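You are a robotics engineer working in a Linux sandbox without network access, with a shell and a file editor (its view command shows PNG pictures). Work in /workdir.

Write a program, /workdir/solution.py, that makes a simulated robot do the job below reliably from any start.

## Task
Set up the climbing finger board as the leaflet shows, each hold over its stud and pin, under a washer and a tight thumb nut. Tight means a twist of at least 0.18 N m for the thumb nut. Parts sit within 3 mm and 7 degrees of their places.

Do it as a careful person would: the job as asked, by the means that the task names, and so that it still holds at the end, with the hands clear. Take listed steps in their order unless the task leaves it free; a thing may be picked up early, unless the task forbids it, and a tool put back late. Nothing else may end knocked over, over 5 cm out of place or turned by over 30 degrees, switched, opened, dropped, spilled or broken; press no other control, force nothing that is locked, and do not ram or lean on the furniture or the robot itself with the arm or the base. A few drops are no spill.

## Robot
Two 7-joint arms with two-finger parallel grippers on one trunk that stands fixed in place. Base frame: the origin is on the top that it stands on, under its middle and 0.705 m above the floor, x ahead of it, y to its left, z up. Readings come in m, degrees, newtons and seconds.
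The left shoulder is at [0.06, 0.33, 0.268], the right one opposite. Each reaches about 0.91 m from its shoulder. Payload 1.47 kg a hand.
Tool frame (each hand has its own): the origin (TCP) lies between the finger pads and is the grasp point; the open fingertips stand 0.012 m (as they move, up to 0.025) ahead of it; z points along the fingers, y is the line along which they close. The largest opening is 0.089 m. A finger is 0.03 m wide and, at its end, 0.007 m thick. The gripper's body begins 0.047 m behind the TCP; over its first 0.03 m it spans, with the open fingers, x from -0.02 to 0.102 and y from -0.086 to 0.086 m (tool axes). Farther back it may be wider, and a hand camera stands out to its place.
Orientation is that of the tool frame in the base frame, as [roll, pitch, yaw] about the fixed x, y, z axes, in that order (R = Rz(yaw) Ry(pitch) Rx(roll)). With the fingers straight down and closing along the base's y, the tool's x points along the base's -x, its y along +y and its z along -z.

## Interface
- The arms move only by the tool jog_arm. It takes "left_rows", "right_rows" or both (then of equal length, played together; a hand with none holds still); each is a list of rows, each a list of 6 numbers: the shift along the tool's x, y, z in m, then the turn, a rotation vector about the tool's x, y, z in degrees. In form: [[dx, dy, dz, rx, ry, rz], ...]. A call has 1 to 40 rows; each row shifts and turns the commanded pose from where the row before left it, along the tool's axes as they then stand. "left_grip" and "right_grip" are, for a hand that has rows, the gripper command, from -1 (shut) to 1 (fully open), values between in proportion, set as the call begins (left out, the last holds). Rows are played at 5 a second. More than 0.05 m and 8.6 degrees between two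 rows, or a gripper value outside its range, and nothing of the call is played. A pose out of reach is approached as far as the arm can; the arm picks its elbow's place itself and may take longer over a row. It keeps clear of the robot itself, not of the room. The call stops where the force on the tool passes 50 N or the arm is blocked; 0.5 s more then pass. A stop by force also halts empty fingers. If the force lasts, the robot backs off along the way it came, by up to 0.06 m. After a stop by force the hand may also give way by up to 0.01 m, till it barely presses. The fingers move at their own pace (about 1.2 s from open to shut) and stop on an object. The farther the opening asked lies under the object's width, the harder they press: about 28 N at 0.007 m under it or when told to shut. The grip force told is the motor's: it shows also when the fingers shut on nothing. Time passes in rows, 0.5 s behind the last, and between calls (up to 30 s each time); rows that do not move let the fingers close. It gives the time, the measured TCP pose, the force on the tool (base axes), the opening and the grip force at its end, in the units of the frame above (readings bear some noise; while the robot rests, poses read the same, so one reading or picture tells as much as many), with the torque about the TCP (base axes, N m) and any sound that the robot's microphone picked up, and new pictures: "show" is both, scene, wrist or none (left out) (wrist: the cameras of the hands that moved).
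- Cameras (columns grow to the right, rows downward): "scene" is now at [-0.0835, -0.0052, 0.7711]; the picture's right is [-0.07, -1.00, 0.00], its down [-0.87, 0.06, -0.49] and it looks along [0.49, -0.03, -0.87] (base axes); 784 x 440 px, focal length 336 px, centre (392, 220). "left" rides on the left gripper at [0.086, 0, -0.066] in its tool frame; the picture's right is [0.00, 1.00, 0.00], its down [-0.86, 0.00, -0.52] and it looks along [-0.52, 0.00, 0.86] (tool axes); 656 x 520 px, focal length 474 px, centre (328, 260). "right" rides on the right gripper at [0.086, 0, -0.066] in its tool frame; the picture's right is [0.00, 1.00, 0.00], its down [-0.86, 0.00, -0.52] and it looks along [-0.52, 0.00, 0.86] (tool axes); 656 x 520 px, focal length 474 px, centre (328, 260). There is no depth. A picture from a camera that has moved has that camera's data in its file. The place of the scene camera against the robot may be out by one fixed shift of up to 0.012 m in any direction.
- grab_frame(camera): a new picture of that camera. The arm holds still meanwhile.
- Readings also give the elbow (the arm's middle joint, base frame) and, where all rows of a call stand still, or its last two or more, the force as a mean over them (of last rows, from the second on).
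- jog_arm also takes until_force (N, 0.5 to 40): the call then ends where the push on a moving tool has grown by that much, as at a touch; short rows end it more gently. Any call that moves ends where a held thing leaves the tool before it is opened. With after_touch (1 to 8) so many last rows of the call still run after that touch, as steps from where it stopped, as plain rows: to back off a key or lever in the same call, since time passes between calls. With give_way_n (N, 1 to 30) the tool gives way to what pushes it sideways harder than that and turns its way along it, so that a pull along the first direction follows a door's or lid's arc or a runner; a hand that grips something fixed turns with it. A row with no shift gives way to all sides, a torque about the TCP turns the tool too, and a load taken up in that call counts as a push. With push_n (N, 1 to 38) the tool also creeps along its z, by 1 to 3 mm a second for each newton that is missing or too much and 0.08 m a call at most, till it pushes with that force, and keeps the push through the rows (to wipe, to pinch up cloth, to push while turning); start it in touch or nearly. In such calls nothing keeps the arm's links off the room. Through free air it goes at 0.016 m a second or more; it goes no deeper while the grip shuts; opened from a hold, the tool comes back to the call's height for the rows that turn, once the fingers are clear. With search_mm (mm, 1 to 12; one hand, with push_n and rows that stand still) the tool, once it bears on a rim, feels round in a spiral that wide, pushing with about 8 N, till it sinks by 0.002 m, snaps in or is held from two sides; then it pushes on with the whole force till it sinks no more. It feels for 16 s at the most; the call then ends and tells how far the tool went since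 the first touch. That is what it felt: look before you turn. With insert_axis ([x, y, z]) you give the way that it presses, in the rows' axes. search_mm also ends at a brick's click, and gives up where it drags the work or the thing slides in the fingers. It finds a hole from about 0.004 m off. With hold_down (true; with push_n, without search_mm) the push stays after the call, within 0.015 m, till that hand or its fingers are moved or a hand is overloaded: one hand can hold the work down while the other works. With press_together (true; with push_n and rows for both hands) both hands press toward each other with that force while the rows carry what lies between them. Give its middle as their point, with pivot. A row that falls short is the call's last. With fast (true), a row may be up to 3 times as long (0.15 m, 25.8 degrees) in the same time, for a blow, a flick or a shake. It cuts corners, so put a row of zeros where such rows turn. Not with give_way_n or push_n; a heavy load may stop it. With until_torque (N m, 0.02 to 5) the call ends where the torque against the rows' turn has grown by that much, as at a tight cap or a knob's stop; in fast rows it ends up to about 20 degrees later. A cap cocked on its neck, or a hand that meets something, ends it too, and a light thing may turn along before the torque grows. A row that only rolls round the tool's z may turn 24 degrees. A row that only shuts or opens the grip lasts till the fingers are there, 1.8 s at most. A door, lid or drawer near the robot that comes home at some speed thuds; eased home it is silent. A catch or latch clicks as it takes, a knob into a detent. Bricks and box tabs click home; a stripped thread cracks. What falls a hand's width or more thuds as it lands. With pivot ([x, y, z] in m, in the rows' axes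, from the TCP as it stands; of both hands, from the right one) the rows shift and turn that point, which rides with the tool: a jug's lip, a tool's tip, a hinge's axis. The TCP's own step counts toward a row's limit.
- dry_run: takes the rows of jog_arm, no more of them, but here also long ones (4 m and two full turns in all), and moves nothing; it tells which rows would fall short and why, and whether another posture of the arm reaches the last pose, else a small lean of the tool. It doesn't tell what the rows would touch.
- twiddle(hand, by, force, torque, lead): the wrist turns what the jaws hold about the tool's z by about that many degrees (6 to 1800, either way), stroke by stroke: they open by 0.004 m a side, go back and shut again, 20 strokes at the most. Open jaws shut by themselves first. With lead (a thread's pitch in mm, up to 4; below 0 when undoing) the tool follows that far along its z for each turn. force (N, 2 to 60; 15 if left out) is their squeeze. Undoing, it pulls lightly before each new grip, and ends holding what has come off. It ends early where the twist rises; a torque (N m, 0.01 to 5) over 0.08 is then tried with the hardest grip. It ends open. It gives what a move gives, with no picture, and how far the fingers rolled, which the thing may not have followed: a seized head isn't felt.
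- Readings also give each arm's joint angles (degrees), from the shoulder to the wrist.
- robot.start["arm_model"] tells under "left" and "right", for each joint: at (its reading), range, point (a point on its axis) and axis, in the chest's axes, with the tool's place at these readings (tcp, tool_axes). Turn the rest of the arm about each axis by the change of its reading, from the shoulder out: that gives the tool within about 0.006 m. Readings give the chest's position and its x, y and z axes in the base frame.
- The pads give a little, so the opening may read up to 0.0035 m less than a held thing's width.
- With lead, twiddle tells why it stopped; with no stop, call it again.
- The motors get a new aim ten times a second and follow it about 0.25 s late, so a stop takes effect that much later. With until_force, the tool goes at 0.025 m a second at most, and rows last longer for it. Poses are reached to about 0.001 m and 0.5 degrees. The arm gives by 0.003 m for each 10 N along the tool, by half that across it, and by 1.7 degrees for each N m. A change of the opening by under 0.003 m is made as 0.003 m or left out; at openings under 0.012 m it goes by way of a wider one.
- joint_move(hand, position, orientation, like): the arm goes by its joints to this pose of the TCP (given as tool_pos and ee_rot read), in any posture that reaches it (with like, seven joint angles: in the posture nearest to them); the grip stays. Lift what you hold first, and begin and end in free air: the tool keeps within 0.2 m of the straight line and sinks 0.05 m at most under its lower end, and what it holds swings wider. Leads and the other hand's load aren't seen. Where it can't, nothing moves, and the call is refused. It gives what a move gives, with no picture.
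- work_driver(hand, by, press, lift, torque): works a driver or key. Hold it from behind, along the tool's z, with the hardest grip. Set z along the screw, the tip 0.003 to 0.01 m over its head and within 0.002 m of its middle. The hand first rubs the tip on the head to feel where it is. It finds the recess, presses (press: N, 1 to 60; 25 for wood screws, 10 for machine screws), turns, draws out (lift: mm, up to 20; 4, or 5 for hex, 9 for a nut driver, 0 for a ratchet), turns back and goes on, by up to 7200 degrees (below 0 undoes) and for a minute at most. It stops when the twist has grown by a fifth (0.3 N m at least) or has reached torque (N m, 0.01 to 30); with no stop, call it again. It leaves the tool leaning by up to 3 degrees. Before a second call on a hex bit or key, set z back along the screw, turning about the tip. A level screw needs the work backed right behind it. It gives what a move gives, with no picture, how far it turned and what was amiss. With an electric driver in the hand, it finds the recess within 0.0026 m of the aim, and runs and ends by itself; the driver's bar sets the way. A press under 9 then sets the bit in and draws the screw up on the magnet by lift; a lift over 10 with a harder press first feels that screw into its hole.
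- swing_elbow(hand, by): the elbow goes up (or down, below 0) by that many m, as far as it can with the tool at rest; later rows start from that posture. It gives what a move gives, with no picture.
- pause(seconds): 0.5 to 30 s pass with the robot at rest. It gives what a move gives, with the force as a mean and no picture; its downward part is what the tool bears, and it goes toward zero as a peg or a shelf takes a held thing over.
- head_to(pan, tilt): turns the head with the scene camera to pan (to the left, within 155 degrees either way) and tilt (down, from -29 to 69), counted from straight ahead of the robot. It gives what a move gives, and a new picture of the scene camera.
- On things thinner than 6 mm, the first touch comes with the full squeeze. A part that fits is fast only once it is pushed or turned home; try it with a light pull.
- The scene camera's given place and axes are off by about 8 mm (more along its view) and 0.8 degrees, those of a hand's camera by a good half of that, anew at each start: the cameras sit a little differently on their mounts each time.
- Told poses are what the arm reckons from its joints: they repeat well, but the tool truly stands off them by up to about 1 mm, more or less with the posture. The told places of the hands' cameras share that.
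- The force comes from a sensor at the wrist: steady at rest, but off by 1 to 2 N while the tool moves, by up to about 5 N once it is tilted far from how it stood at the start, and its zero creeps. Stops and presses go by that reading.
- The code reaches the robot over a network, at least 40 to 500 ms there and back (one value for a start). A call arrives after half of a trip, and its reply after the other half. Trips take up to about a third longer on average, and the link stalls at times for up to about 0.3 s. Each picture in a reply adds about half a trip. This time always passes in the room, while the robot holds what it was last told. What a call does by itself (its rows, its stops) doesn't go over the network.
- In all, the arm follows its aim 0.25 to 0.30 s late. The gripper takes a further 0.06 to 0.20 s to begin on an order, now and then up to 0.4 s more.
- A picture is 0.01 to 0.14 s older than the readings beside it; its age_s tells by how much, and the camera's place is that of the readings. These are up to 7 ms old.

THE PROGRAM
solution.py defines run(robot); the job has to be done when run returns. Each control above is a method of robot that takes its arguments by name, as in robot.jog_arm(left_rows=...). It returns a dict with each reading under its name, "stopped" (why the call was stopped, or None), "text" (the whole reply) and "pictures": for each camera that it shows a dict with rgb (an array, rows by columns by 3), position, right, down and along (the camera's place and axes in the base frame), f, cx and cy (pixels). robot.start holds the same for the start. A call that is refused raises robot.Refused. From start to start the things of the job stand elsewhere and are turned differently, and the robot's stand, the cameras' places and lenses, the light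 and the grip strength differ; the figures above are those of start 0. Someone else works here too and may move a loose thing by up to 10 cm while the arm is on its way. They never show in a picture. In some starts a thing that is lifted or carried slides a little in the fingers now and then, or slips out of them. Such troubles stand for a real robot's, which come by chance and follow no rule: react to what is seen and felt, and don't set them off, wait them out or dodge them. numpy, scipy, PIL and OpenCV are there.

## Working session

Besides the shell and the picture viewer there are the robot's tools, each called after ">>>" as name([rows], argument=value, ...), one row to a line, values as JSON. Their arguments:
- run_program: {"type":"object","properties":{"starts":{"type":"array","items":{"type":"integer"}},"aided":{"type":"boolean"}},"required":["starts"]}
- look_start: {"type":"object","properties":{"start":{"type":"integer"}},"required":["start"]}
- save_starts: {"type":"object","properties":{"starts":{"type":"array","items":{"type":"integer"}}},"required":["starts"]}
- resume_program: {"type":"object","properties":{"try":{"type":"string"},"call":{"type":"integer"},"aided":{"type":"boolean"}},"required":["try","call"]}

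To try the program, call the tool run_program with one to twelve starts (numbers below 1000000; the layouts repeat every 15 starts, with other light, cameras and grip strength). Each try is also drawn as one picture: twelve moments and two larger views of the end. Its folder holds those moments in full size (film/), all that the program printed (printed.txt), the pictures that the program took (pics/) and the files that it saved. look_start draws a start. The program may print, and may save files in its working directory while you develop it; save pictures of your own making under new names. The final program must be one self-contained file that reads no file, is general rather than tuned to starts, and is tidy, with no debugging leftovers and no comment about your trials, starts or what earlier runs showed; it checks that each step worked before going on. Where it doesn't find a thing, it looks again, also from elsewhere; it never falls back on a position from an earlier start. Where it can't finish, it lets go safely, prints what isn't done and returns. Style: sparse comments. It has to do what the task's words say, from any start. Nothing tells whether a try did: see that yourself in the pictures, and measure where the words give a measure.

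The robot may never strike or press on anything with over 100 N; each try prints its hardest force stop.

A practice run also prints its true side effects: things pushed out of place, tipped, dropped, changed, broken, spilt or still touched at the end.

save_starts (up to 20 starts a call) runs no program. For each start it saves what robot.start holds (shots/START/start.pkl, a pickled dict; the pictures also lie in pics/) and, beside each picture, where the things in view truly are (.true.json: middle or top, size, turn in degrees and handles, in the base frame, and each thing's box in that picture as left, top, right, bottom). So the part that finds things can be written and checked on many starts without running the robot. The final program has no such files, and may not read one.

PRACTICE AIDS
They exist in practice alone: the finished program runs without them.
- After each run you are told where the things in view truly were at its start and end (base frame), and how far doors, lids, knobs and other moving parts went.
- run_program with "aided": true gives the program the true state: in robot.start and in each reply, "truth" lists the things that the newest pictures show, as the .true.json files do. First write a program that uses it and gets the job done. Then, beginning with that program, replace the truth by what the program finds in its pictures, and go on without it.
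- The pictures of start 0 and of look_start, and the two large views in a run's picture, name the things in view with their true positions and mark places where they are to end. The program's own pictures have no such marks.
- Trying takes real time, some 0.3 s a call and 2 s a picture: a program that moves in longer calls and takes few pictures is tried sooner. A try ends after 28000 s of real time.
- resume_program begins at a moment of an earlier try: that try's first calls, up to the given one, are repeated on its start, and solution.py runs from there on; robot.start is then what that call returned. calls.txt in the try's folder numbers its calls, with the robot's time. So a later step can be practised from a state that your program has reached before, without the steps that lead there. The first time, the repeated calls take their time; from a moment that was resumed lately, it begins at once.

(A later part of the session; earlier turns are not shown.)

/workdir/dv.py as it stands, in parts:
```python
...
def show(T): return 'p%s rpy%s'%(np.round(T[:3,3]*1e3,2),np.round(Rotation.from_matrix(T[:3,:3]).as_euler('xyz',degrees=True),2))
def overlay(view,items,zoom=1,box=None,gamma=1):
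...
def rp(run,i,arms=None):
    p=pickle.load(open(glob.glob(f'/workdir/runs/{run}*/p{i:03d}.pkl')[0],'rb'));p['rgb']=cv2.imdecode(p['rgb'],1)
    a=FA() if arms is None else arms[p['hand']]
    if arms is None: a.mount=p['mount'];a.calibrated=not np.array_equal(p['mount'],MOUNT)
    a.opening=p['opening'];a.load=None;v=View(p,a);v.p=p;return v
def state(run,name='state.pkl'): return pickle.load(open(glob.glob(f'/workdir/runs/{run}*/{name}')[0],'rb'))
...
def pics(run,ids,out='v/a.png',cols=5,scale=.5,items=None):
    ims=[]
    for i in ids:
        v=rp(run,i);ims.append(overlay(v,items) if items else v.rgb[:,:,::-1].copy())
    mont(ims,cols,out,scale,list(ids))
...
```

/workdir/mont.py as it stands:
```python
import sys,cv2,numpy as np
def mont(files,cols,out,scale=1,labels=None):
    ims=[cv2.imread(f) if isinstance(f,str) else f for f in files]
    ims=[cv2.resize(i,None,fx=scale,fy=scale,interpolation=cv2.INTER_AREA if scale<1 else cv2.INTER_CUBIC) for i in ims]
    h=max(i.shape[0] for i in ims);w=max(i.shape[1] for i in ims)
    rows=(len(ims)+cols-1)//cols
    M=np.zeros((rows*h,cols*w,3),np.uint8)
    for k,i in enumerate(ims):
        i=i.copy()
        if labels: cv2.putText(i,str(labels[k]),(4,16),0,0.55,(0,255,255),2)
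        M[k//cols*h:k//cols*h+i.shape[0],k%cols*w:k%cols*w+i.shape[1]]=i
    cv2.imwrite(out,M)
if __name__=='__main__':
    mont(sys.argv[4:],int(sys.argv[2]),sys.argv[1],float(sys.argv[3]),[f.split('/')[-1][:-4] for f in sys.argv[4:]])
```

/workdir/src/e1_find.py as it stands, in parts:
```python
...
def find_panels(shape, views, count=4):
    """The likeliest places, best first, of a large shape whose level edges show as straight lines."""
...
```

```bash
cd /workdir; cat src/f_room.py src/g_arm.py
```

```text
# ---------------------------------------------------------------- obstacles

LEAFLET_SIDE = np.array([[-0.003, 0.0], [0.149, 0.265], [0.193, 0.0]])    # foot, top edge and heel
LEAFLET_HALF_WIDTH = 0.213
MAST = [((0, 0, 0), (0, 0, .07), .05), ((-.05, 0, .115), (.05, 0, .115), .035),
        ((0, 0, .11), (-.16, 0, .74), .03), ((-.16, 0, .78), (-.08, 0, .78), .11)]
CLUTTER_HEIGHT = 0.23
PARTS_HEIGHT = 0.085
COMPASS = turn(2, np.arange(0, 360, 22.5))[:, :2, 0]


def to_segment(points, a, b):
    t = np.clip((points - a) @ (b - a) / ((b - a) @ (b - a)), 0, 1)
    return np.linalg.norm(points - a - t[..., None] * (b - a), axis=-1)


class Solid:
    """A prism around a shape."""

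    def __init__(self, shape, T):
        self.back = inv(T)
        self.walls = (shape.points[:, :2] @ COMPASS.T).max(0)
        self.low, self.high = shape.points[:, 2].min(), shape.height
        points = apply(T, shape.points)
        self.box = points.min(0) - 0.005, points.max(0) + 0.005

    def beside(self, points):
        return (apply(self.back, points)[..., :2] @ COMPASS.T - self.walls).max(-1)

    def gap(self, points):
        z, side = points @ self.back[2, :3] + self.back[2, 3], self.beside(points)
        cap = np.maximum(z - self.high, self.low - z)
        return np.hypot(np.maximum(side, 0), np.maximum(cap, 0)) + np.minimum(np.maximum(side, cap), 0)


class Part:
    def __init__(self, shape, T):
        self.shape, self.placed, self.doubted = shape, False, False
        self.move(T)

    def move(self, T):
        self.pose, self.solid, self.middle = T, Solid(self.shape, T), apply(T, self.shape.middle)


class Room:
    """What is known of the bench. Until the leaflet is found, nothing under its height counts as free."""

    def __init__(self):
        self.leaflet = None
        self.slabs, self.posts, self.parts = [], [], []

    def add_slab(self, shape, T):
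        self.slabs.append(Solid(shape, T))
        self.posts += [Solid(post, T) for post in shape.posts]

    def clearance(self, points):
        """Distance to the camera mast and the leaflet's stand."""
        gap = np.min([to_segment(points, np.array(a), np.array(b)) - r for a, b, r in MAST], 0)
        if self.leaflet is not None:
            p = apply(inv(self.leaflet), points)
            foot, top, heel = LEAFLET_SIDE
            side = np.minimum(to_segment(p[..., 1:], foot, top), to_segment(p[..., 1:], top, heel))
            side = np.where(p[..., 2] < np.interp(p[..., 1], *LEAFLET_SIDE.T), 0, side)
            gap = np.minimum(gap, np.hypot(side, np.maximum(np.abs(p[..., 0]) - LEAFLET_HALF_WIDTH, 0)))
        return gap

    def headroom(self, points):
        """Distance to the unknown things that may stand away from the board, the mat and the tray."""
        if self.leaflet is None:
            return points[..., 2] - LEAFLET_SIDE[1, 1]
        gap = points[..., 2] - CLUTTER_HEIGHT
        low = gap < 0.08
        inside = 0.14 - np.min([slab.beside(points[low]) for slab in self.slabs], 0)
        gap[low] = np.hypot(np.maximum(inside, 0), np.maximum(gap[low], 0))
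        return gap

    def gap(self, points, solids, horizon):
        """Distance to the nearest of the solids, up to the horizon."""
        flat = points.reshape(-1, 3)
        gap, low, high = np.full(len(flat), horizon), flat.min(0) - horizon, flat.max(0) + horizon
        for solid in solids:
            if (solid.box[0] < high).all() and (solid.box[1] > low).all():
                near = ((flat > solid.box[0] - horizon) & (flat < solid.box[1] + horizon)).all(1)
                gap[near] = np.minimum(gap[near], solid.gap(flat[near]))
        return gap.reshape(points.shape[:-1])

    def things(self, but=None):
        return self.posts + [part.solid for part in self.parts if part is not but]

    def bears(self, part):
        """Whether a part could be lying there: on something, and not inside anything."""
        points = apply(part.pose, np.vstack([part.shape.points, (part.shape.points + part.shape.middle) / 2]))
        others = [p.solid for p in self.parts if not p.doubted]
        under = min(points[:, 2].min(), self.gap(points, self.slabs + self.posts + others, 0.02).min())
        sunk = min(points[:, 2].min(), self.gap(points, self.slabs, 0.02).min())
        return under < 5 * MM and sunk > -3 * MM and self.clearance(part.middle) > 4 * MM

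    def hand_gaps(self, T, openings, but):
        """How far the hand stays from the surfaces under it and from the things around it."""
        points = apply(T, np.vstack([finger_points(round(w, 3)) for w in openings] + [BODY_POINTS]))
        low = points[points[:, 2] < 0.1]
        tall = self.clearance(points[::3]).min() - 2 * MM
        if not len(low):
            return 0.02, tall
        return (min(low[:, 2].min(), self.gap(low, self.slabs, 0.01).min()),
                min(tall, self.gap(low, self.things(but), 0.01).min()))


def lattice(corners, spacing):
    """Points on the faces of a six-sided body, whose eight corners are given as by block."""
    c = corners.reshape(2, 2, 2, 3)
    counts = [int(np.linalg.norm(np.diff(c, axis=k), axis=-1).max() / spacing) + 2 for k in range(3)]
    a, b, d = (np.linspace((1, 0), (0, 1), n) for n in counts)
    shell = np.ones(counts, bool)
    shell[1:-1, 1:-1, 1:-1] = False
    return np.einsum("ai,bj,dk,ijkn->abdn", a, b, d, c)[shell]


@lru_cache(None)
def finger_points(opening):
    return np.vstack([lattice(piece, 0.0045 if k % 4 < 2 else 0.009) for k, piece in enumerate(finger_bodies(opening))])


BODY_POINTS = np.vstack([lattice(piece, 0.011) for piece in (
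    np.vstack([block((-22, 26), (-53, 53), (-45,)), block((-40, 38), (-50, 50), (-150,))]),
    block((-59, -30), (-17, 17), (-123, -79)),
    np.vstack([block((20, 35), (-6, 6), (-125,)), block((72, 92), (-6, 6), (-88,))]),
    block((-17, 17), (-16, 16), (-17, 17)) @ turn(1, CAMERA_TILT) + (0.092, 0, -0.078))])


# ---------------------------------------------------------------- moving an arm

STILL = [0.0] * 6
MARGIN = 4 * MM


def grip_for(opening):
    return float(np.clip(2 * opening / FULL_OPENING - 1, -1, 1))


class Arm:
    def __init__(self, robot, hand, room):
        self.robot, self.hand, self.room = robot, hand, room
        self.kin = Kinematics(hand, robot.start)
        self.other = None
        self.mount, self.calibrated, self.board = MOUNT, False, None
        self.load, self.grip = None, None    # the part in the fingers and its pose in the tool's frame
        self.chance = np.random.default_rng(0)
        self.read(robot.start)
        self.aim = self.tcp

    def read(self, reply):
        get = lambda name: np.array(reply[f"{self.hand}_{name}"], float)
        self.tcp = pose(Rotation.from_euler("xyz", get("ee_rot"), degrees=True).as_matrix(), get("tool_pos"))
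        self.q, self.force, self.torque = get("joint angles"), get("wrist_force"), get("ft_torque")
        self.opening = float(get("grip_width"))
        self.text, self.stopped = reply["text"], reply["stopped"]

    def call(self, control, **arguments):
        try:
            self.read(getattr(self.robot, control)(**arguments))
        except self.robot.Refused as refusal:
            raise Trouble(f"{control} was refused: {refusal}")

    def look(self):
        return View(self.robot.grab_frame(camera=self.hand)["pictures"][self.hand], self)

    def rows(self, start, end, step):
        spin = rotvec(start[:3, :3].T @ end[:3, :3])
        n = int(max(distance(start, end) / step, np.degrees(np.linalg.norm(spin)) / 8)) + 1
        shift = (end[:3, 3] - start[:3, 3]) / n
        axes = start[:3, :3] @ Rotation.from_rotvec(np.outer(np.arange(n) / n, spin)).as_matrix()
        return [np.r_[R.T @ shift, np.degrees(spin) / n].tolist() for R in axes]

    def jog(self, *poses, step=0.03, opening=None, rest=0, **options):
        """Straight moves through the poses. Returns whether they ran to their end."""
        rows, last = [], self.aim
        for T in poses:
            rows += self.rows(last, T, step)
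            last = T
        rows += [STILL] * rest
        if opening is not None:
            options[f"{self.hand}_grip"] = grip_for(opening)
        for k in range(0, len(rows), 40):
            self.call("jog_arm", **{f"{self.hand}_rows": rows[k:k + 40]}, **options)
            if self.stopped:
                break
        done = not self.stopped and distance(self.tcp, last) < 4 * MM and turn_between(self.tcp, last) < 2
        self.aim = last if done and "push_n" not in options else self.tcp
        return done

    def must_jog(self, *poses, **options):
        if not self.jog(*poses, **options):
            raise Trouble(f"the {self.hand} arm fell short: {self.stopped}")

    def set_opening(self, opening):
        self.jog(opening=opening, rest=1)

    def fence(self):
        """Keeps the first joint out of the range in which the shoulder's housing would graze the leaflet."""
        kin, angles = self.kin, np.arange(*self.kin.limits[0])
        balls = kin.balls(np.outer(angles, np.eye(7)[0]))[:, kin.link <= 1]
        grazing = angles[(self.room.clearance(balls) - kin.radius[kin.link <= 1]).min(1) < 0.013]
        kin.limits[0] = (grazing[grazing < self.q[0]].max(initial=kin.limits[0, 0]),
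                         grazing[grazing > self.q[0]].min(initial=kin.limits[0, 1]))

    def gaps(self, Q, low=False):
        """The least clearance of each posture. The arm stays above all parts, unless it is to work low."""
        kin, room = self.kin, self.room
        B, r, link = kin.balls(Q), kin.radius, kin.link
        far, hand = link >= 3, link == 7
        if low:
            arm = far & ~hand
            near = np.minimum(B[:, arm, 2], room.gap(B[:, arm], room.slabs + room.things(self.load), 0.09))
            gap = np.minimum((near - r[arm]).min(1), (room.clearance(B[:, ~hand]) - r[~hand]).min(1))
        else:
            arm, lowest = far, (B[:, far, 2] - r[far]).min(1)
            if self.load:
                p, R = kin.frames(Q)
                lowest = np.minimum(lowest, p[:, 7, 2] + (R[:, 7, 2] @ apply(self.grip, self.load.shape.points).T).min(1))
            gap = np.minimum(0.012 + 3 * (lowest - PARTS_HEIGHT), (room.clearance(B) - r).min(1))
        gap = np.minimum(gap, (room.headroom(B[:, arm]) - r[arm]).min(1) + 0.02)
        outer = link >= 4
        gap = np.minimum(gap, B[:, outer, 0].min(1) + 0.2)
        column = to_segment(B[:, outer], kin.shoulder * [1, 1, 0], kin.shoulder) - 0.055
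        gap = np.minimum(gap, (column - r[outer]).min(1))
        for near, away in ((link <= 2, link >= 5), (link == 3, hand)):
            apart = np.linalg.norm(B[:, near, None][:, ::2] - B[:, None, away][:, :, ::2], axis=-1)
            gap = np.minimum(gap, (apart - r[near, None][::2] - r[away][::2]).min((1, 2)))
        theirs = cKDTree(self.other.kin.balls(self.other.q[None])[0])
        apart = theirs.query(B[:, link >= 2], distance_upper_bound=0.25)[0]
        return np.minimum(gap, (apart - r[link >= 2] - 0.08).min(1))

    def strain(self, Q, gap):
        """How much a posture is to be avoided."""
        wrist = np.maximum(25 - np.abs(Q[..., 5]), 0) + np.maximum(-Q[..., 5], 0) + np.maximum(Q[..., 5] - 130, 0)
        return (np.maximum(0.022 - gap, 0) * 150 + np.maximum(0.036 - gap, 0) * 20 + wrist * 0.02
                + np.maximum(25 - self.kin.slack(Q), 0) * 0.05 + np.maximum(np.abs(Q[..., 1]) - 70, 0) * 0.02)

    def trace(self, Q, goals, low=True, steps=4):
        """Where straight moves through the goals lead from each of the postures, and the worst strain on the way."""
        cost = np.zeros(len(Q))
        for goal in goals:
            path = self.kin.follow(Q, goal, steps)
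            gap = self.gaps(path.reshape(-1, 7), low).reshape(path.shape[:2])
            reached = np.linalg.norm(self.kin.frames(path[:, -1])[0][:, 7] - goal[:3, 3], axis=1) < MM
            ok = reached & (gap.min(1) >= MARGIN) & (self.kin.slack(path).min(1) > 2)
            strain = self.strain(path, gap).max(1) + np.abs(np.diff(path, axis=1)).max((1, 2)) * 0.01
            cost = np.maximum(cost, np.where(ok, strain, np.inf))
            Q = path[:, -1]
        return Q, cost

    def best_posture(self, T, then=(), near=None):
        """The easiest posture at T from which the straight moves `then` stay clear, and its cost."""
        Q = self.kin.postures(T)
        if 0 < len(Q) < 120:
            Q = self.kin.postures(T, np.arange(-171.0, 172, 0.75))
        Q = Q[self.kin.slack(Q) > 3]
        if not len(Q):
            return None, np.inf
        way = np.linalg.norm(Q - (self.q if near is None else near), axis=1) * 0.004
        gap = self.gaps(Q)
        cost = np.where(gap < MARGIN, np.inf, self.strain(Q, gap))
        keep = np.argsort(cost + way)[:24]
        if then and np.isfinite(cost[keep[0]]):
            cost[keep] = np.maximum(cost[keep], self.trace(Q[keep], then)[1])
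        k = keep[(cost + way)[keep].argmin()]
        return Q[k], cost[k] + way[k]

    def route(self, goal):
        """Joint-space waypoints to the goal: the straight way if it is free, else one from two growing trees."""
        ends = self.gaps(np.array([self.q, goal]))

        def free(a, b):
            Q = np.linspace(a, b, int(np.abs(b - a).max() / 3) + 2)
            need = np.full(len(Q), 0.02)
            for end, gap in zip((self.q, goal), ends):
                need = np.minimum(need, gap - MM + np.abs(Q - end).max(1) * 0.0004)
            return np.all(self.gaps(Q) >= need)

        def lifted(q, by):
            return self.kin.follow(q[None], shifted(self.kin.tool(q), UP * by), 3)[0, -1]

        ways = ([[goal]] + [[lifted((self.q + goal) / 2, by), goal] for by in (0.03, 0.07)]
                + [[lifted(self.q, by), lifted(goal, by), goal] for by in (0.04, 0.09, 0.15)])
        for way in ways:
            if self.kin.slack(np.array(way)).min() > 3 and all(map(free, [self.q] + way, way)):
                return way
        trees = [([self.q], [-1]), ([goal], [-1])]
        low, high = self.kin.limits.T + [[15], [-15]]

        def grow(tree, target, reach):
            k = np.linalg.norm(np.array(tree[0]) - target, axis=1).argmin()
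            step = target - tree[0][k]
            new = tree[0][k] + step * min(1, reach / (np.abs(step).max() + 1e-9))
            if not free(tree[0][k], new):
                return None
            tree[0].append(new)
            tree[1].append(k)
            return new

        def branch(tree):
            k, nodes = len(tree[0]) - 1, []
            while k >= 0:
                nodes.append(tree[0][k])
                k = tree[1][k]
            return nodes

        for n in range(600):
            middle = self.q + (goal - self.q) * self.chance.random()
            middle[1] *= self.chance.random()
            sample = np.clip(middle + self.chance.normal(size=7) * (10 + n / 8), low, high)
            new = grow(trees[n % 2], sample, 50)
            if new is not None and grow(trees[1 - n % 2], new, 400) is not None:
                nodes = branch(trees[0])[::-1] + branch(trees[1])[1:]
                way, k = [], 0
                while k < len(nodes) - 1:
                    k = next(j for j in range(len(nodes) - 1, k, -1) if j == k + 1 or free(nodes[k], nodes[j]))
                    way.append(nodes[k])
                return way
        raise Trouble(f"no free way for the {self.hand} arm")

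    def legs(self, a, b):
        """Splits a joint move so that the tool stays near the straight line in each piece."""
        p = self.kin.frames(np.linspace(a, b, 15))[0][:, 7]
        astray = to_segment(p, p[0], p[-1] + 1e-9).max() > 0.1 or p[:, 2].min() < min(p[0, 2], p[-1, 2]) - 0.03
        if astray or np.abs(b - a).max() > 150:
            return self.legs(a, (a + b) / 2) + self.legs((a + b) / 2, b)
        return [b]

    def joint_leg(self, a, b, splits=2):
        T = self.kin.tool(b)
        angles = Rotation.from_matrix(T[:3, :3]).as_euler("xyz", degrees=True)
        try:
            self.call("joint_move", hand=self.hand, position=T[:3, 3].tolist(), orientation=angles.tolist(),
                      like=b.tolist())
        except Trouble:
            if not splits:
                raise
            self.joint_leg(a, (a + b) / 2, splits - 1)
            return self.joint_leg((a + b) / 2, b, splits - 1)
        self.aim = self.tcp if self.stopped else T
        if self.stopped or np.abs(self.q - b).max() > 30:
            raise Trouble(f"the {self.hand} arm left its way: {self.stopped}")

    def travel(self, goal):
        last = self.q
        for waypoint in self.route(goal):
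            for q in self.legs(last, waypoint):
                self.joint_leg(last, q)
                last = q

    def go(self, T, then=()):
        """Goes to T above the parts, straight if that leaves the arm well placed for the moves `then`."""
        q, cost = self.best_posture(T, then)
        path = self.kin.follow(self.q[None], T, 16)[0]
        gap = self.gaps(path)
        smooth = np.abs(np.diff(path, axis=0)).max() < 14 and self.kin.slack(path).min() > 20
        if smooth and gap.min() > min(gap[0], gap[-1], 0.02) - MM and gap[-1] >= MARGIN:
            strain = max(self.strain(path[-1], gap[-1]), self.trace(path[-1:], then)[1][0])
            if strain < cost + 0.2 and distance(self.kin.tool(path[-1]), T) < MM:
                return self.must_jog(T, step=0.025 if self.load else 0.045)
        if not np.isfinite(cost):
            raise Trouble(f"no posture of the {self.hand} arm reaches {np.round(T[:3, 3], 3)}")
        self.travel(q)

    def raised(self, T, load=None, grip=None):
        """T lifted until the hand, and a part in it, are above all other parts."""
        hand = self.kin.link == 7
        lowest = (apply(T, self.kin.centre[hand])[:, 2] - self.kin.radius[hand]).min()
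        if load:
            lowest = min(lowest, apply(T @ grip, load.shape.points)[:, 2].min())
        return shifted(T, UP * max(PARTS_HEIGHT + 0.008 - lowest, 0))

    def rise(self):
        T = self.raised(self.aim, self.load, self.grip)
        if distance(T, self.aim) > MM:
            self.must_jog(T, step=0.02)

    def viewpoint(self, target, reach, bearing, slant, roll):
        """Tool pose from which the camera, `slant` off the plumb line toward the bearing, looks at the target."""
        sight = swing(UP, turn(2, bearing) @ turn(1, slant) @ UP) @ hand_down(roll)
        camera = pose(sight @ turn(2, 90) @ turn(0, -7), target - reach * sight[:, 2])
        return camera @ inv(self.mount)

    def observe(self, target, reach, stations, rolls=range(0, 360, 30)):
        """A picture of the target from the easiest of the stations (bearing, slant), or None."""
        options = [self.viewpoint(target, reach, *station, roll) for station in stations for roll in rolls]
        options.sort(key=lambda T: turn_between(T, self.tcp) + 300 * distance(T, self.tcp))
        best, least, found = None, np.inf, 0
        for T in options:
            cost = self.best_posture(T)[1]
            found += np.isfinite(cost)
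            if cost < least:
                best, least = T, cost
            if least < 0.5 or found >= 6 and least < 2.5:
                break
        if best is None:
            return None
        self.go(best)
        return self.look()

    def park(self):
        """Out of the other arm's way, high over the side of the bench."""
        side = np.sign(self.kin.shoulder[1])
        place = self.kin.shoulder + (0.36, 0.18 * side, 0.1)
        if np.linalg.norm(self.tcp[:3, 3] - place) > 0.02:
            self.rise()
            yaw = heading(self.tcp[:, 0])
            self.go(min((pose(hand_down(yaw + more), place) for more in (0, 60, -60, 120, -120, 180)),
                        key=lambda T: self.best_posture(T)[1]))
```

```bash
cd /workdir; cat src/h_survey.py dev.py hook.py dv.py solution.py
```

```text
# ---------------------------------------------------------------- getting to know the bench

STOCK = {**{shape: 1 for shape in [*RUNGS.values(), *HOLDS.values()]}, WASHER: 4, NUT: 4, PEG: 3}
PLAN_MIDDLE, PLAN_SCALE = (0.134, 0.0443), 0.314    # the panel "from above" on the leaflet's face
LEAFLET_FACE = pose(turn(0, 59.8), (0, 0, 0.0055))
PEG_SEAT = 4 * MM


def around(slant, first=0, count=8):
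    return [(first + 360 * k / count, slant) for k in range(count)]


def read_plan(view, leaflet):
    """The steps as (shape, pose on the board) that the leaflet's last panel shows, or None."""
    face = leaflet @ LEAFLET_FACE @ flat_pose(*PLAN_MIDDLE, 0)
    shifts = np.array([(x, y, 0) for x in range(-6, 7) for y in range(-6, 7)]) * MM

    def sampled(image, points):
        drawn = np.array(points) * MM * PLAN_SCALE
        return view.sample(image, view.project(apply(face, drawn + shifts[:, None]))).mean(1)

    rings = [circle(18, 12, (x, y, 0)) for x, y, _ in STUDS]
    coloured = np.max([view.likeness(colour) for colour in HOLDS], 0)
    pegs = np.array([sampled(view.likeness("purple"), circle(6, 4, (x, y, 0))) for x, y in PEG_HOLES])
    k = (sum(sampled(coloured, ring) for ring in rings) + np.sort(pegs, 0)[-3:].sum(0)).argmax()
    pegs, paper = pegs[:, k], sampled(view.smooth, [(x, y, 0) for x in (-185, 185) for y in (-50, 50)])[k]
    tints = np.float32([[sampled(view.smooth, ring)[k] / paper for ring in rings]])
    off_hue = np.abs(wrapped(cv2.cvtColor(tints, cv2.COLOR_RGB2HSV)[0, :, :1] - [COLOURS[c][0] for c in HOLDS]))
    colours = [list(HOLDS)[i] for i in off_hue.argmin(1)]
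    if len(set(colours)) < 4 or off_hue.min(1).max() > 30 or np.sort(pegs)[-3] < np.sort(pegs)[-4] + 0.2:
        return None
    light = [sampled(view.smooth.mean(2), [(x, y, 0) for x in (-12, 0, 12)])[k] for y in DOWEL_ROWS]
    on_board = lambda x, y, z, yaw=0: flat_pose(x * MM, y * MM, z, yaw)
    washer_level = BOARD_TOP + HOLDS["red"].height
    return ([(shape, on_board(0, DOWEL_ROWS[i], BOARD_TOP)) for shape, i in zip(RUNGS.values(), np.argsort(light))]
            + [(HOLDS[colour], on_board(x, y, BOARD_TOP, yaw)) for colour, (x, y, yaw) in zip(colours, STUDS)]
            + [(WASHER, on_board(x, y, washer_level)) for x, y, _ in STUDS]
            + [(NUT, on_board(x, y, washer_level + WASHER.height)) for x, y, _ in STUDS]
            + [(PEG, on_board(*PEG_HOLES[i], PEG_SEAT)) for i in sorted(np.argsort(pegs)[-3:])])


class Bench:
    """Finds the board, the leaflet and the parts, and keeps track of them."""

    def __init__(self, robot):
        self.room = Room()
        self.arms = [Arm(robot, hand, self.room) for hand in ("right", "left")]
        self.arms[0].other, self.arms[1].other = self.arms[::-1]
        self.steps = None

    def nearest_arm(self, point):
        return min(self.arms, key=lambda arm: np.linalg.norm(arm.kin.shoulder[:2] - point[:2]))

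    def seek_board(self):
        for arm in self.arms:
            side = np.sign(arm.kin.shoulder[1])
            for x, y in ((0.42, 0.03), (0.42, 0.25), (0.62, 0.1), (0.25, 0.1), (0.45, -0.18), (0.62, 0.35)):
                view = arm.observe(np.array([x, y * side, 0]), 0.5, [(0, 0), (90 * side, 15), (180, 15)])
                board = find_board(view) if view else None
                if board is not None:
                    return arm, flat_pose(*board[:2, 3], 0, heading(board[:, 0]))
            arm.park()
        raise Trouble("the finger board was not found")

    def seek_leaflet(self, arm, board):
        """Looks across the board to each of its sides; returns the pictures and the leaflet's pose."""
        for side in (90, 0, 180, -90):
            way, views = heading(board[:, 0]) + side, []
            target = board[:3, 3] + turn(2, way) @ (0.2, 0, 0.1)
            for slant, aside in ((35, 0), (25, -35), (25, 35)):
                views += filter(None, [arm.observe(target, 0.5, [(way + 180 + aside, slant)])])
                for found in find_panels(LEAFLET, views) if len(views) > 1 else ():
                    facing = apply(inv(found.pose), views[0].eye)[1] < 0
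                    if found.score > 0.5 and facing:
                        return views, found.pose
        raise Trouble("the leaflet was not found")

    def calibrate(self, arm, board):
        """Finds the camera's true mount, and the board as this arm reckons it, from pictures of the peg holes."""
        target, yaw = apply(board, (0, -0.04, BOARD_TOP)), heading(board[:, 0])
        views = []
        for reach, bearing, slant, roll in ((0.26, 0, 0, -90), (0.22, -90, 35, -90), (0.22, 0, 35, 0), (0.24, 90, 20, 90),
                                            (0.22, 180, 35, 180), (0.24, -90, 20, 135), (0.24, 45, 25, -135),
                                            (0.24, 135, 25, -45), (0.3, 0, 0, 45)):
            stations = [(yaw + bearing + more, slant) for more in (0, 20, -20)]
            views += filter(None, [arm.observe(target, reach, stations, [yaw + roll + more for more in (0, 20, -20)])])
            if len(views) >= 6:
                arm.mount = MOUNT
                starts = [T for T in map(find_board, views[:3]) if T is not None]
                start = flat_pose(*np.mean(starts, 0)[:2, 3], 0, heading(starts[0][:, 0])) if starts else board
                found = fit(BOARD, start, views, (8, 8, 0.7, 0.03, 0.03, 2), reaches=(22, 16, 10, 6, 4, 2.5, 2, 2),
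                            calibrate=True)
                if found.holes > 0.8:
                    arm.board, arm.calibrated = found.pose, True
                    return
        raise Trouble(f"the {arm.hand} camera could not be calibrated")

    def read_leaflet(self, arm):
        leaflet = self.room.leaflet
        target = apply(leaflet @ LEAFLET_FACE, (*PLAN_MIDDLE, 0))
        facing = heading(-leaflet[:, 1])
        for reach, aside, slant in ((0.26, 0, 45), (0.22, -25, 40), (0.3, 25, 40), (0.2, 0, 35)):
            view = arm.observe(target, reach, [(facing + aside + more, slant) for more in (0, -15, 15)])
            self.steps = view and read_plan(view, fit(LEAFLET, leaflet, [view], (3, 3, 1, 0.3, 0.3, 0.5)).pose)
            if self.steps:
                return
        raise Trouble("the leaflet could not be read")

    def survey(self):
        for arm in self.arms:
            arm.must_jog(shifted(arm.aim, UP * max(0.36 - arm.tcp[2, 3], 0)), opening=FULL_OPENING)
        self.arms[1].park()
        first, board = self.seek_board()
        self.room.add_slab(BOARD, board)
        views, self.room.leaflet = self.seek_leaflet(first, board)
        for arm in (first, first.other):
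            arm.other.park()
            self.calibrate(arm, board)
            if arm is first:
                self.room.slabs, self.room.posts = [], []
                self.room.add_slab(BOARD, arm.board)
                self.room.leaflet = fit(LEAFLET, self.room.leaflet, views, (8, 8, 0.3, 0.01, 0.01, 2)).pose
                self.read_leaflet(arm)
                for each in self.arms:
                    each.fence()
            self.survey_side(arm)

    def survey_side(self, arm):
        """Looks over the bench at the end of the board that is nearer to this arm."""
        side = np.sign(apply(inv(arm.board), arm.kin.shoulder - arm.other.kin.shoulder + arm.board[:3, 3])[0])
        yaw, views = heading(arm.board[:, 0]), []
        for x, y, bearing in ((0.17, -0.1, -90), (0.17, 0.1, -45), (0.36, 0.1, 90), (0.36, -0.13, 180), (0.32, -0.02, 0)):
            target = apply(arm.board, (side * x, y, 0))
            stations = [(yaw + 90 - side * (90 - bearing) + more, 15) for more in (0, 40, -40)]
            view = arm.observe(target, 0.38, stations) or arm.observe(target, 0.38, around(30))
            views += filter(None, [view])
        for found in find_panels(MAT, views)[:1]:
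            trays = [fit(TRAY, found.pose @ flat_pose(0, 0, 0, turned), views, (3, 3, 1, 0.1, 0.1, 1), reaches=(3, 2))
                     for turned in (0, 180)]
            tray = max(trays, key=lambda f: f.holes)
            if found.score > 0.4:
                self.room.add_slab(*((TRAY, tray.pose) if tray.holes > 0.4 else (MAT, found.pose)))
        self.refresh(views)

    def refresh(self, views, shapes=STOCK):
        """Updates the parts from new pictures. One that is not where it was stays on the list until it turns up."""
        for shape in shapes:
            parts = [part for part in self.room.parts if part.shape is shape and part is not views[0].arm.load]
            for part in parts:
                showing = [view for view in views if view.shows(view.project(part.middle), 25)]
                if showing and not part.placed:
                    found = fit(shape, part.pose, showing, (2, 2, 1, 2, 2, 3), reaches=(6, 3, 2))
                    part.doubted = not found.convincing
            sure = [part for part in parts if not part.doubted]
            if len(sure) < STOCK[shape]:
                for found in find_parts(shape, views, [part.pose for part in sure]):
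                    new = Part(shape, found.pose)
                    if not self.room.bears(new):
                        continue
                    doubted = sorted((np.linalg.norm(p.middle - new.middle), k) for k, p in enumerate(self.room.parts)
                                     if p.shape is shape and p.doubted)
                    crowded = sum(p.shape is shape for p in self.room.parts) >= STOCK[shape]
                    if doubted and (crowded or doubted[0][0] < 0.11):
                        self.room.parts[doubted[0][1]].move(new.pose)
                        self.room.parts[doubted[0][1]].doubted = False
                    elif not crowded:
                        self.room.parts.append(new)


import pickle,glob,os
SRC=''.join(open(f).read() for f in sorted(glob.glob('/workdir/src/*.py')))
exec(compile(SRC,'src','exec'))
np.set_printoptions(precision=4,suppress=True,linewidth=170)
from scipy.optimize import least_squares
# development hooks: log calls, save pictures and state
import time as _t
_LOG=open('log.txt','w',buffering=1);_N=[0];_T0=_t.process_time();_CALLS=[0]
def note(*a): print(f'[{_CALLS[0]} p{_N[0]} c{_t.process_time()-_T0:.0f}]',*a,file=_LOG)
def show(T): return 'p%s rpy%s'%(np.round(T[:3,3]*1e3,1),np.round(Rotation.from_matrix(T[:3,:3]).as_euler('xyz',degrees=True),1))
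TRUTH={}
def _look(self):
    r=self.robot.grab_frame(camera=self.hand);p=r['pictures'][self.hand];_CALLS[0]+=1
    d=dict(p,opening=self.opening,hand=self.hand,mount=self.mount,board=self.board,q=self.q,truth=r.get('truth'),load=self.load and self.load.shape.name,grip=self.grip)
    d['rgb']=cv2.imencode('.png',p['rgb'])[1]
    pickle.dump(d,open(f'p{_N[0]:03d}.pkl','wb'));v=View(p,self);v.n=_N[0];_N[0]+=1
    TRUTH['now']=r.get('truth');return v
Arm.look=_look
_call=Arm.call
def call(self,control,**a):
    _CALLS[0]+=1
    try: _call(self,control,**a)
    except Trouble as e: note('REFUSED',e);raise
    if self.stopped or 'leant' in self.text or control not in('jog_arm','joint_move') or 'heard' in self.text or 'sound' in self.text:
        note(self.hand,control,{k:v for k,v in a.items() if 'rows' not in k and k!='like'},'|',self.stopped,'|',' '.join(l for l in self.text.splitlines() if ':' not in l[:22] or l.startswith(('sound','heard','note')))[:400],'F',self.force,'z%.1f'%(self.tcp[2,3]*1e3))
Arm.call=call
def save_state(job,name='state.pkl'):
    r=job.room
    pickle.dump(dict(leaflet=r.leaflet,slabs=[s.__dict__ for s in r.slabs],posts=[s.__dict__ for s in r.posts],parts=[(p.shape.name,p.pose,p.placed) for p in r.parts],
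      arms=[(a.mount,a.board,a.q) for a in job.arms],steps=[(s.name,T) for s,T in job.steps or []],calls=_CALLS[0]),open(name,'wb'))
def load_state(job,name):
    d=pickle.load(open(name,'rb'));r=job.room;by={s.name:s for s in STOCK}
    def sol(x): s=Solid.__new__(Solid);s.__dict__.update(x);return s
    r.leaflet=d['leaflet'];r.slabs=[sol(x) for x in d['slabs']];r.posts=[sol(x) for x in d['posts']];r.parts=[]
    for n,T,pl in d['parts']: p=Part(by[n],T);p.placed=pl;r.parts.append(p)
    for a,(m,b,q) in zip(job.arms,d['arms']): a.mount,a.board,a.calibrated=m,b,True
    job.steps=[(by[n],T) for n,T in d['steps']];return d
exec(open('/workdir/dev.py').read())
from ld import L,S,uv,xy
from mont import mont
import time,sys
class FA:
    def __init__(s): s.mount=MOUNT.copy();s.opening=.089;s.calibrated=False
def load(run,ids,arm):
    out=[]
    for i in ids:
        p=L(run,i);arm.opening=p.get('opening',.089);out.append(View(p,arm))
    return out
def show(T): return 'p%s rpy%s'%(np.round(T[:3,3]*1e3,2),np.round(Rotation.from_matrix(T[:3,:3]).as_euler('xyz',degrees=True),2))
def overlay(view,items,zoom=1,box=None,gamma=1):
    im=np.ascontiguousarray(view.rgb[:,:,::-1]);o=np.zeros(2)
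    if gamma!=1: im=(255*(im/255.)**gamma).astype(np.uint8)
    if box is not None:
        c=view.project(box[0]) if len(box[0])==3 else np.array(box[0]);o=np.round(c-np.array(box[1:])/2)
        im=cv2.warpAffine(im,np.array([[1,0,-o[0]],[0,1,-o[1]]]),tuple(box[1:]))
    im=cv2.resize(im,None,fx=zoom,fy=zoom,interpolation=cv2.INTER_CUBIC)
    for shape,T in items:
        for P,N,k in shape.edges(apply(inv(T),view.eye),(5 if zoom>2 else 4)/view.scale(apply(T,shape.middle))):
            if not len(P): continue
            px=view.project(apply(T,P))
            for p,ok in zip(px,view.shows(px)):
                q=(p-o+.5)*zoom-.5
                if np.abs(q).max()<5000: cv2.circle(im,tuple(np.round(q*8).astype(int)),8 if zoom>1.5 else 4,(255,255,0) if ok else (255,0,255),-1,cv2.LINE_AA,3)
    return im
B0=flat_pose(.416,.093,0,45)
def calib(run,ids):
    arm=FA();V=load(run,ids,arm)
    f=fit(BOARD,B0,V,(5,5,1,.1,.1,2),reaches=(20,14,10,6,4,2.5,2,2),calibrate=True);arm.calibrated=True
    for v in V: v.covered=None
    return arm,f,V
def grid(im,low,step,every=20):
    im=np.ascontiguousarray(np.nan_to_num(im)[::-1,:,::-1].astype(np.uint8));h,w=im.shape[:2]
    for g in range(-600,700,every):
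        x=int(round((g*MM-low[0])/step));y=h-1-int(round((g*MM-low[1])/step))
        cv2.line(im,(x,0),(x,8),(0,0,255));cv2.putText(im,str(g),(x,18),0,.33,(255,0,0));cv2.line(im,(0,y),(8,y),(0,0,255));cv2.putText(im,str(g),(9,y),0,.33,(255,0,0))
    return im
def mosaic(V,plane,low,high,step):
    st=[]
    for v in V:
        im,ok=v.flattened(plane,low,high,step);im[~ok]=np.nan;st.append(im)
    import warnings;warnings.simplefilter('ignore')
    return grid(np.nanmedian(st,0),low,step)
def rp(run,i,arms=None):
    p=pickle.load(open(glob.glob(f'/workdir/runs/{run}*/p{i:03d}.pkl')[0],'rb'));p['rgb']=cv2.imdecode(p['rgb'],1)
    a=FA() if arms is None else arms[p['hand']]
    if arms is None: a.mount=p['mount'];a.calibrated=not np.array_equal(p['mount'],MOUNT)
    a.opening=p['opening'];a.load=None;v=View(p,a);v.p=p;return v
def state(run,name='state.pkl'): return pickle.load(open(glob.glob(f'/workdir/runs/{run}*/{name}')[0],'rb'))
BY={s.name:s for s in STOCK}
def pics(run,ids,out='v/a.png',cols=5,scale=.5,items=None):
    ims=[]
    for i in ids:
        v=rp(run,i);ims.append(overlay(v,items) if items else v.rgb[:,:,::-1].copy())
    mont(ims,cols,out,scale,list(ids))
class FR:
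    class Refused(Exception): pass
    def __init__(s,i=4): s.start=S(i)
def bench(run,name='state.pkl'):
    job=Bench(FR()) if 'Job' not in globals() else Job(FR());d=state(run,name);r=job.room
    def sol(x): s=Solid.__new__(Solid);s.__dict__.update(x);return s
    r.leaflet=d['leaflet'];r.slabs=[sol(x) for x in d['slabs']];r.posts=[sol(x) for x in d['posts']];r.parts=[]
    for n,T,pl in d['parts']: p=Part(BY[n],T);p.placed=pl;r.parts.append(p)
    for a,(m,b,q) in zip(job.arms,d['arms']):
        a.mount,a.board,a.calibrated,a.q=m,b,True,q;a.tcp=a.aim=a.kin.tool(q)
        if hasattr(a,'fence'): a.fence()
    job.steps=[(BY[n],T) for n,T in d['steps']];return job
exec(open('/workdir/dev.py').read());exec(open('/workdir/hook.py').read())
def run(robot):
    job=Bench(robot)
    try: job.survey()
    except Trouble as e: print('TROUBLE',e)
    save_state(job)
    from collections import Counter
    print(Counter(p.shape.name.split()[-1] for p in job.room.parts),len(job.room.slabs),len(job.room.posts),_N[0],round(_t.process_time()-_T0))
```

```bash
cd /workdir; cat ld.py mont.py; ls runs | tail -12; ls runs/012_start5; cat runs/012_start*/log.txt | head -30; cat shots/5/*scene*.true.json | head -c 1500
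```

```text
import pickle,glob,cv2,numpy as np
def L(run,i):
    return pickle.load(open(glob.glob(f'/workdir/runs/{run}/p{i:02d}_*.pkl')[0],'rb'))
def bgr(p): return np.ascontiguousarray(p['rgb'][:,:,::-1])
np.set_printoptions(precision=4,suppress=True,linewidth=170)
def S(i): return pickle.load(open(f'/workdir/shots/{i}/start.pkl','rb'))
def proj(p,X):
    d=np.atleast_2d(X)-p['position'];z=d@p['along']
    return np.c_[p['cx']+p['f']*(d@p['right'])/z,p['cy']+p['f']*(d@p['down'])/z]
def back(p,u,v,z):
    d=p['along']+p['right']*(u-p['cx'])/p['f']+p['down']*(v-p['cy'])/p['f']
    return p['position']+d*(z-p['position'][2])/d[2]
def uv(X): X=np.asarray(X);return np.array([(X[0]+X[1])/2**.5,(X[1]-X[0])/2**.5,X[2]])
def xy(U): return np.array([(U[0]-U[1])/2**.5,(U[0]+U[1])/2**.5,U[2]])
def ray(p,u,v):
    d=p['along']+p['right']*(u-p['cx'])/p['f']+p['down']*(v-p['cy'])/p['f'];return d/np.linalg.norm(d)
def tri(obs):
    A=np.zeros((3,3));b=np.zeros(3)
    for p,u,v in obs:
        d=ray(p,u,v);M=np.eye(3)-np.outer(d,d);A+=M;b+=M@p['position']
    return np.linalg.solve(A,b)
import sys,cv2,numpy as np
def mont(files,cols,out,scale=1,labels=None):
    ims=[cv2.imread(f) if isinstance(f,str) else f for f in files]
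    ims=[cv2.resize(i,None,fx=scale,fy=scale,interpolation=cv2.INTER_AREA if scale<1 else cv2.INTER_CUBIC) for i in ims]
    h=max(i.shape[0] for i in ims);w=max(i.shape[1] for i in ims)
    rows=(len(ims)+cols-1)//cols
    M=np.zeros((rows*h,cols*w,3),np.uint8)
    for k,i in enumerate(ims):
        i=i.copy()
        if labels: cv2.putText(i,str(labels[k]),(4,16),0,0.55,(0,255,255),2)
        M[k//cols*h:k//cols*h+i.shape[0],k%cols*w:k%cols*w+i.shape[1]]=i
    cv2.imwrite(out,M)
if __name__=='__main__':
    mont(sys.argv[4:],int(sys.argv[2]),sys.argv[1],float(sys.argv[3]),[f.split('/')[-1][:-4] for f in sys.argv[4:]])
008_start11
009_start4
010_start4
011_start4
012_start0
012_start1
012_start2
012_start3
012_start4
012_start5
012_start6
012_start7
calls.txt
film
film.png
log.txt
p000.pkl
p001.pkl
p002.pkl
p003.pkl
p004.pkl
p005.pkl
p006.pkl
p007.pkl
p008.pkl
p009.pkl
p010.pkl
p011.pkl
p012.pkl
pics
printed.txt
solution.py
state.pklcat: 'shots/5/*scene*.true.json': No such file or directory
```

```bash
cd /workdir; cat > t.py <<'E'
from dv import *
pics('012_start5',range(0,13),cols=5,scale=.45)
E
python t.py
```

```text
(no output)
```

View /workdir/v/a.png

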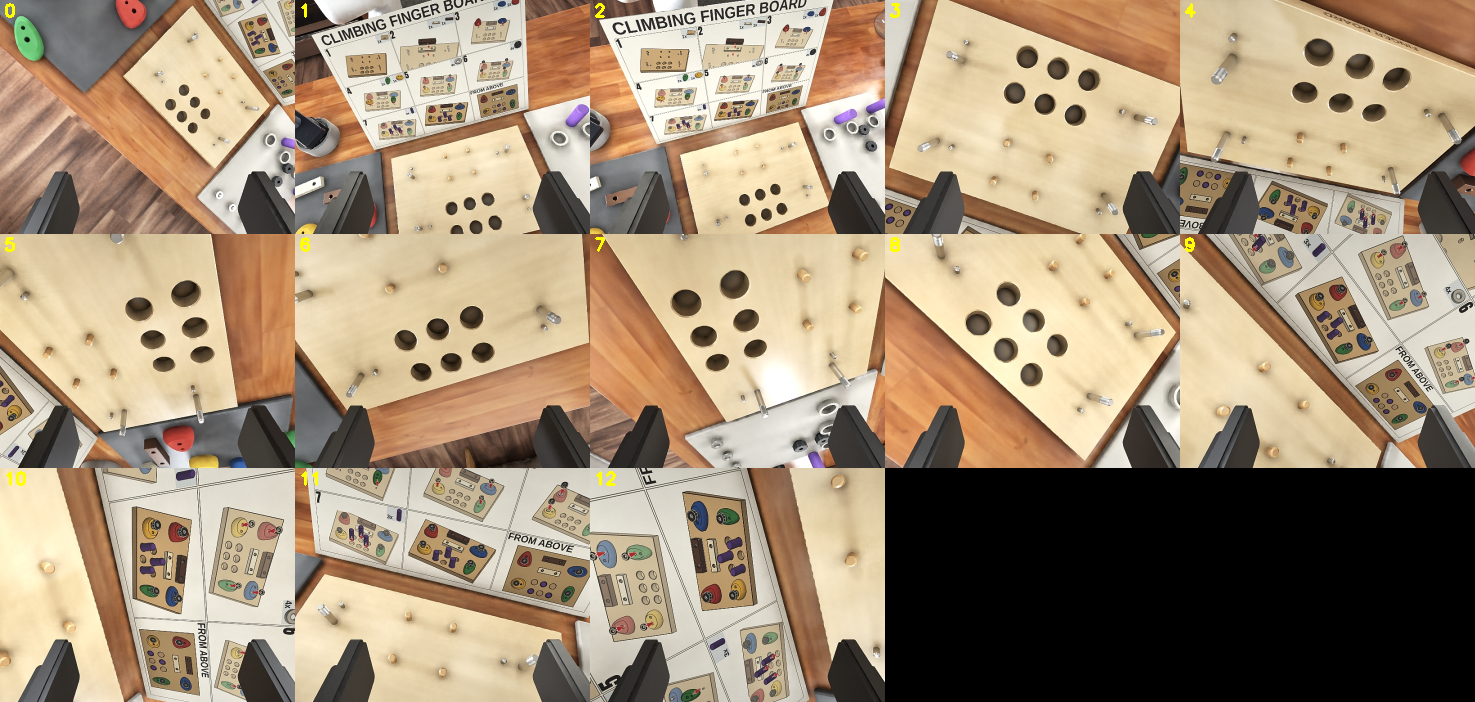

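```bash
cd /workdir; cat > t.py <<'E'
from dv import *
for s in range(8):
    V=[rp(f'012_start{s}',i) for i in (1,2)]
    print(s,show(state(f'012_start{s}')['leaflet']))
    for f in find_panels(LEAFLET,V): print('    ',show(f.pose),round(f.score,2),round(f.seen,2))
V=[rp('012_start5',i) for i in (1,2)]
T=state('012_start5')['leaflet']
mont([overlay(v,[(LEAFLET,T)]) for v in V],2,'v/a.png',1)
E
python t.py; ls shots/5 shots/5/pics
```

```text
0 p[308.3  200.76   1.99] rpy[ 0.01 -0.01 44.94]
     p[302.49 208.17   2.32] rpy[ 0.01 -0.01 45.09] 0.81 0.76
     p[263.   428.79   0.07] rpy[   0.01    0.   -134.87] 0.51 0.85
     p[303.93 153.87   0.54] rpy[-0.01 -0.   44.98] 0.48 0.84
     p[117.24 284.71   0.09] rpy[   0.      0.   -135.96] 0.41 0.9
1 p[308.71 200.19   1.25] rpy[ 0.02 -0.02 44.94]
     p[301.71 198.66   1.99] rpy[ 0.02 -0.02 44.92] 0.97 0.76
     p[302.55 144.38  -0.02] rpy[-0.01 -0.   44.94] 0.51 0.81
     p[163.79 322.65   0.16] rpy[   0.01   -0.   -135.  ] 0.48 1.0
     p[246.22 267.96  -0.18] rpy[   0.     -0.   -135.23] 0.35 0.97
2 p[307.54 200.72   0.1 ] rpy[ 0.02 -0.   45.01]
     p[308.12 199.93  -0.16] rpy[ 0.01 -0.   44.33] 0.99 0.77
     p[276.94 169.81  -0.42] rpy[ 0.    0.   44.36] 0.61 0.71
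     p[349.96 241.27  -0.46] rpy[ 0.   -0.   44.36] 0.52 0.74
     p[307.9  144.39  -0.05] rpy[ 0.  -0.  44.5] 0.48 0.81
3 p[308.11 199.63   0.76] rpy[ 0.    0.   45.09]
     p[313.34 211.49   0.93] rpy[-0.   -0.   46.22] 0.63 0.8
     p[164.73 319.92   0.14] rpy[   0.02   -0.   -134.53] 0.44 1.0
     p[114.92 272.2   -0.04] rpy[  -0.     -0.   -135.47] 0.39 0.9
     p[ 60.38 215.63  -0.06] rpy[   0.01    0.   -135.56] 0.38 0.74
4 p[308.49 199.53   0.62] rpy[-0.    0.02 45.07]
     p[309.95 195.45   0.73] rpy[-0.    0.02 44.99] 0.89 0.78
     p[207.62  93.93   0.75] rpy[-0.    0.01 44.78] 0.77 0.55
     p[ 86.74 236.21  -0.  ] rpy[  -0.      0.   -135.45] 0.38 0.76
     p[312.58 142.88   0.36] rpy[ 0.    0.   45.92] 0.36 0.81
5 p[211.65  96.4   -1.49] rpy[ 0.   -0.   45.06]
     p[216.88  96.    -0.87] rpy[ 0.   -0.01 45.29] 0.85 0.57
     p[318.78 199.91  -1.89] rpy[-0.01  0.   45.19] 0.83 0.8
     p[245.06 266.48   0.52] rpy[  -0.01   -0.   -134.74] 0.43 0.95
     p[212.11 295.08  -0.06] rpy[   0.      0.   -147.31] 0.34 0.97
6 p[308.42 201.78   2.39] rpy[ 0.02  0.   44.78]
     p[307.1  202.83   2.75] rpy[ 0.02  0.   44.98] 0.99 0.8
     p[197.63 354.53   0.02] rpy[   0.01   -0.   -134.99] 0.5 0.99
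     p[169.8  326.45   0.11] rpy[   0.02    0.   -134.95] 0.48 1.0
     p[119.37 278.49  -0.01] rpy[   0.01    0.   -135.86] 0.41 0.92
7 p[307.21 201.5   -0.41] rpy[ 0.01  0.02 44.99]
     p[303.24 200.4   -1.13] rpy[ 0.    0.02 44.69] 0.98 0.78
     p[201.29  99.07  -0.67] rpy[ 0.01  0.01 44.67] 0.85 0.55
     p[302.15 144.07  -0.16] rpy[ 0.    0.01 44.65] 0.44 0.82
     p[ 79.84 238.89  -0.11] rpy[   0.      0.   -135.96] 0.38 0.76
shots/5:
pics
start.pkl

shots/5/pics:
000_left.json
000_left.png
000_left.true.json
000_right.json
000_right.png
000_right.true.json
000_scene.json
000_scene.png
000_scene.true.json
```

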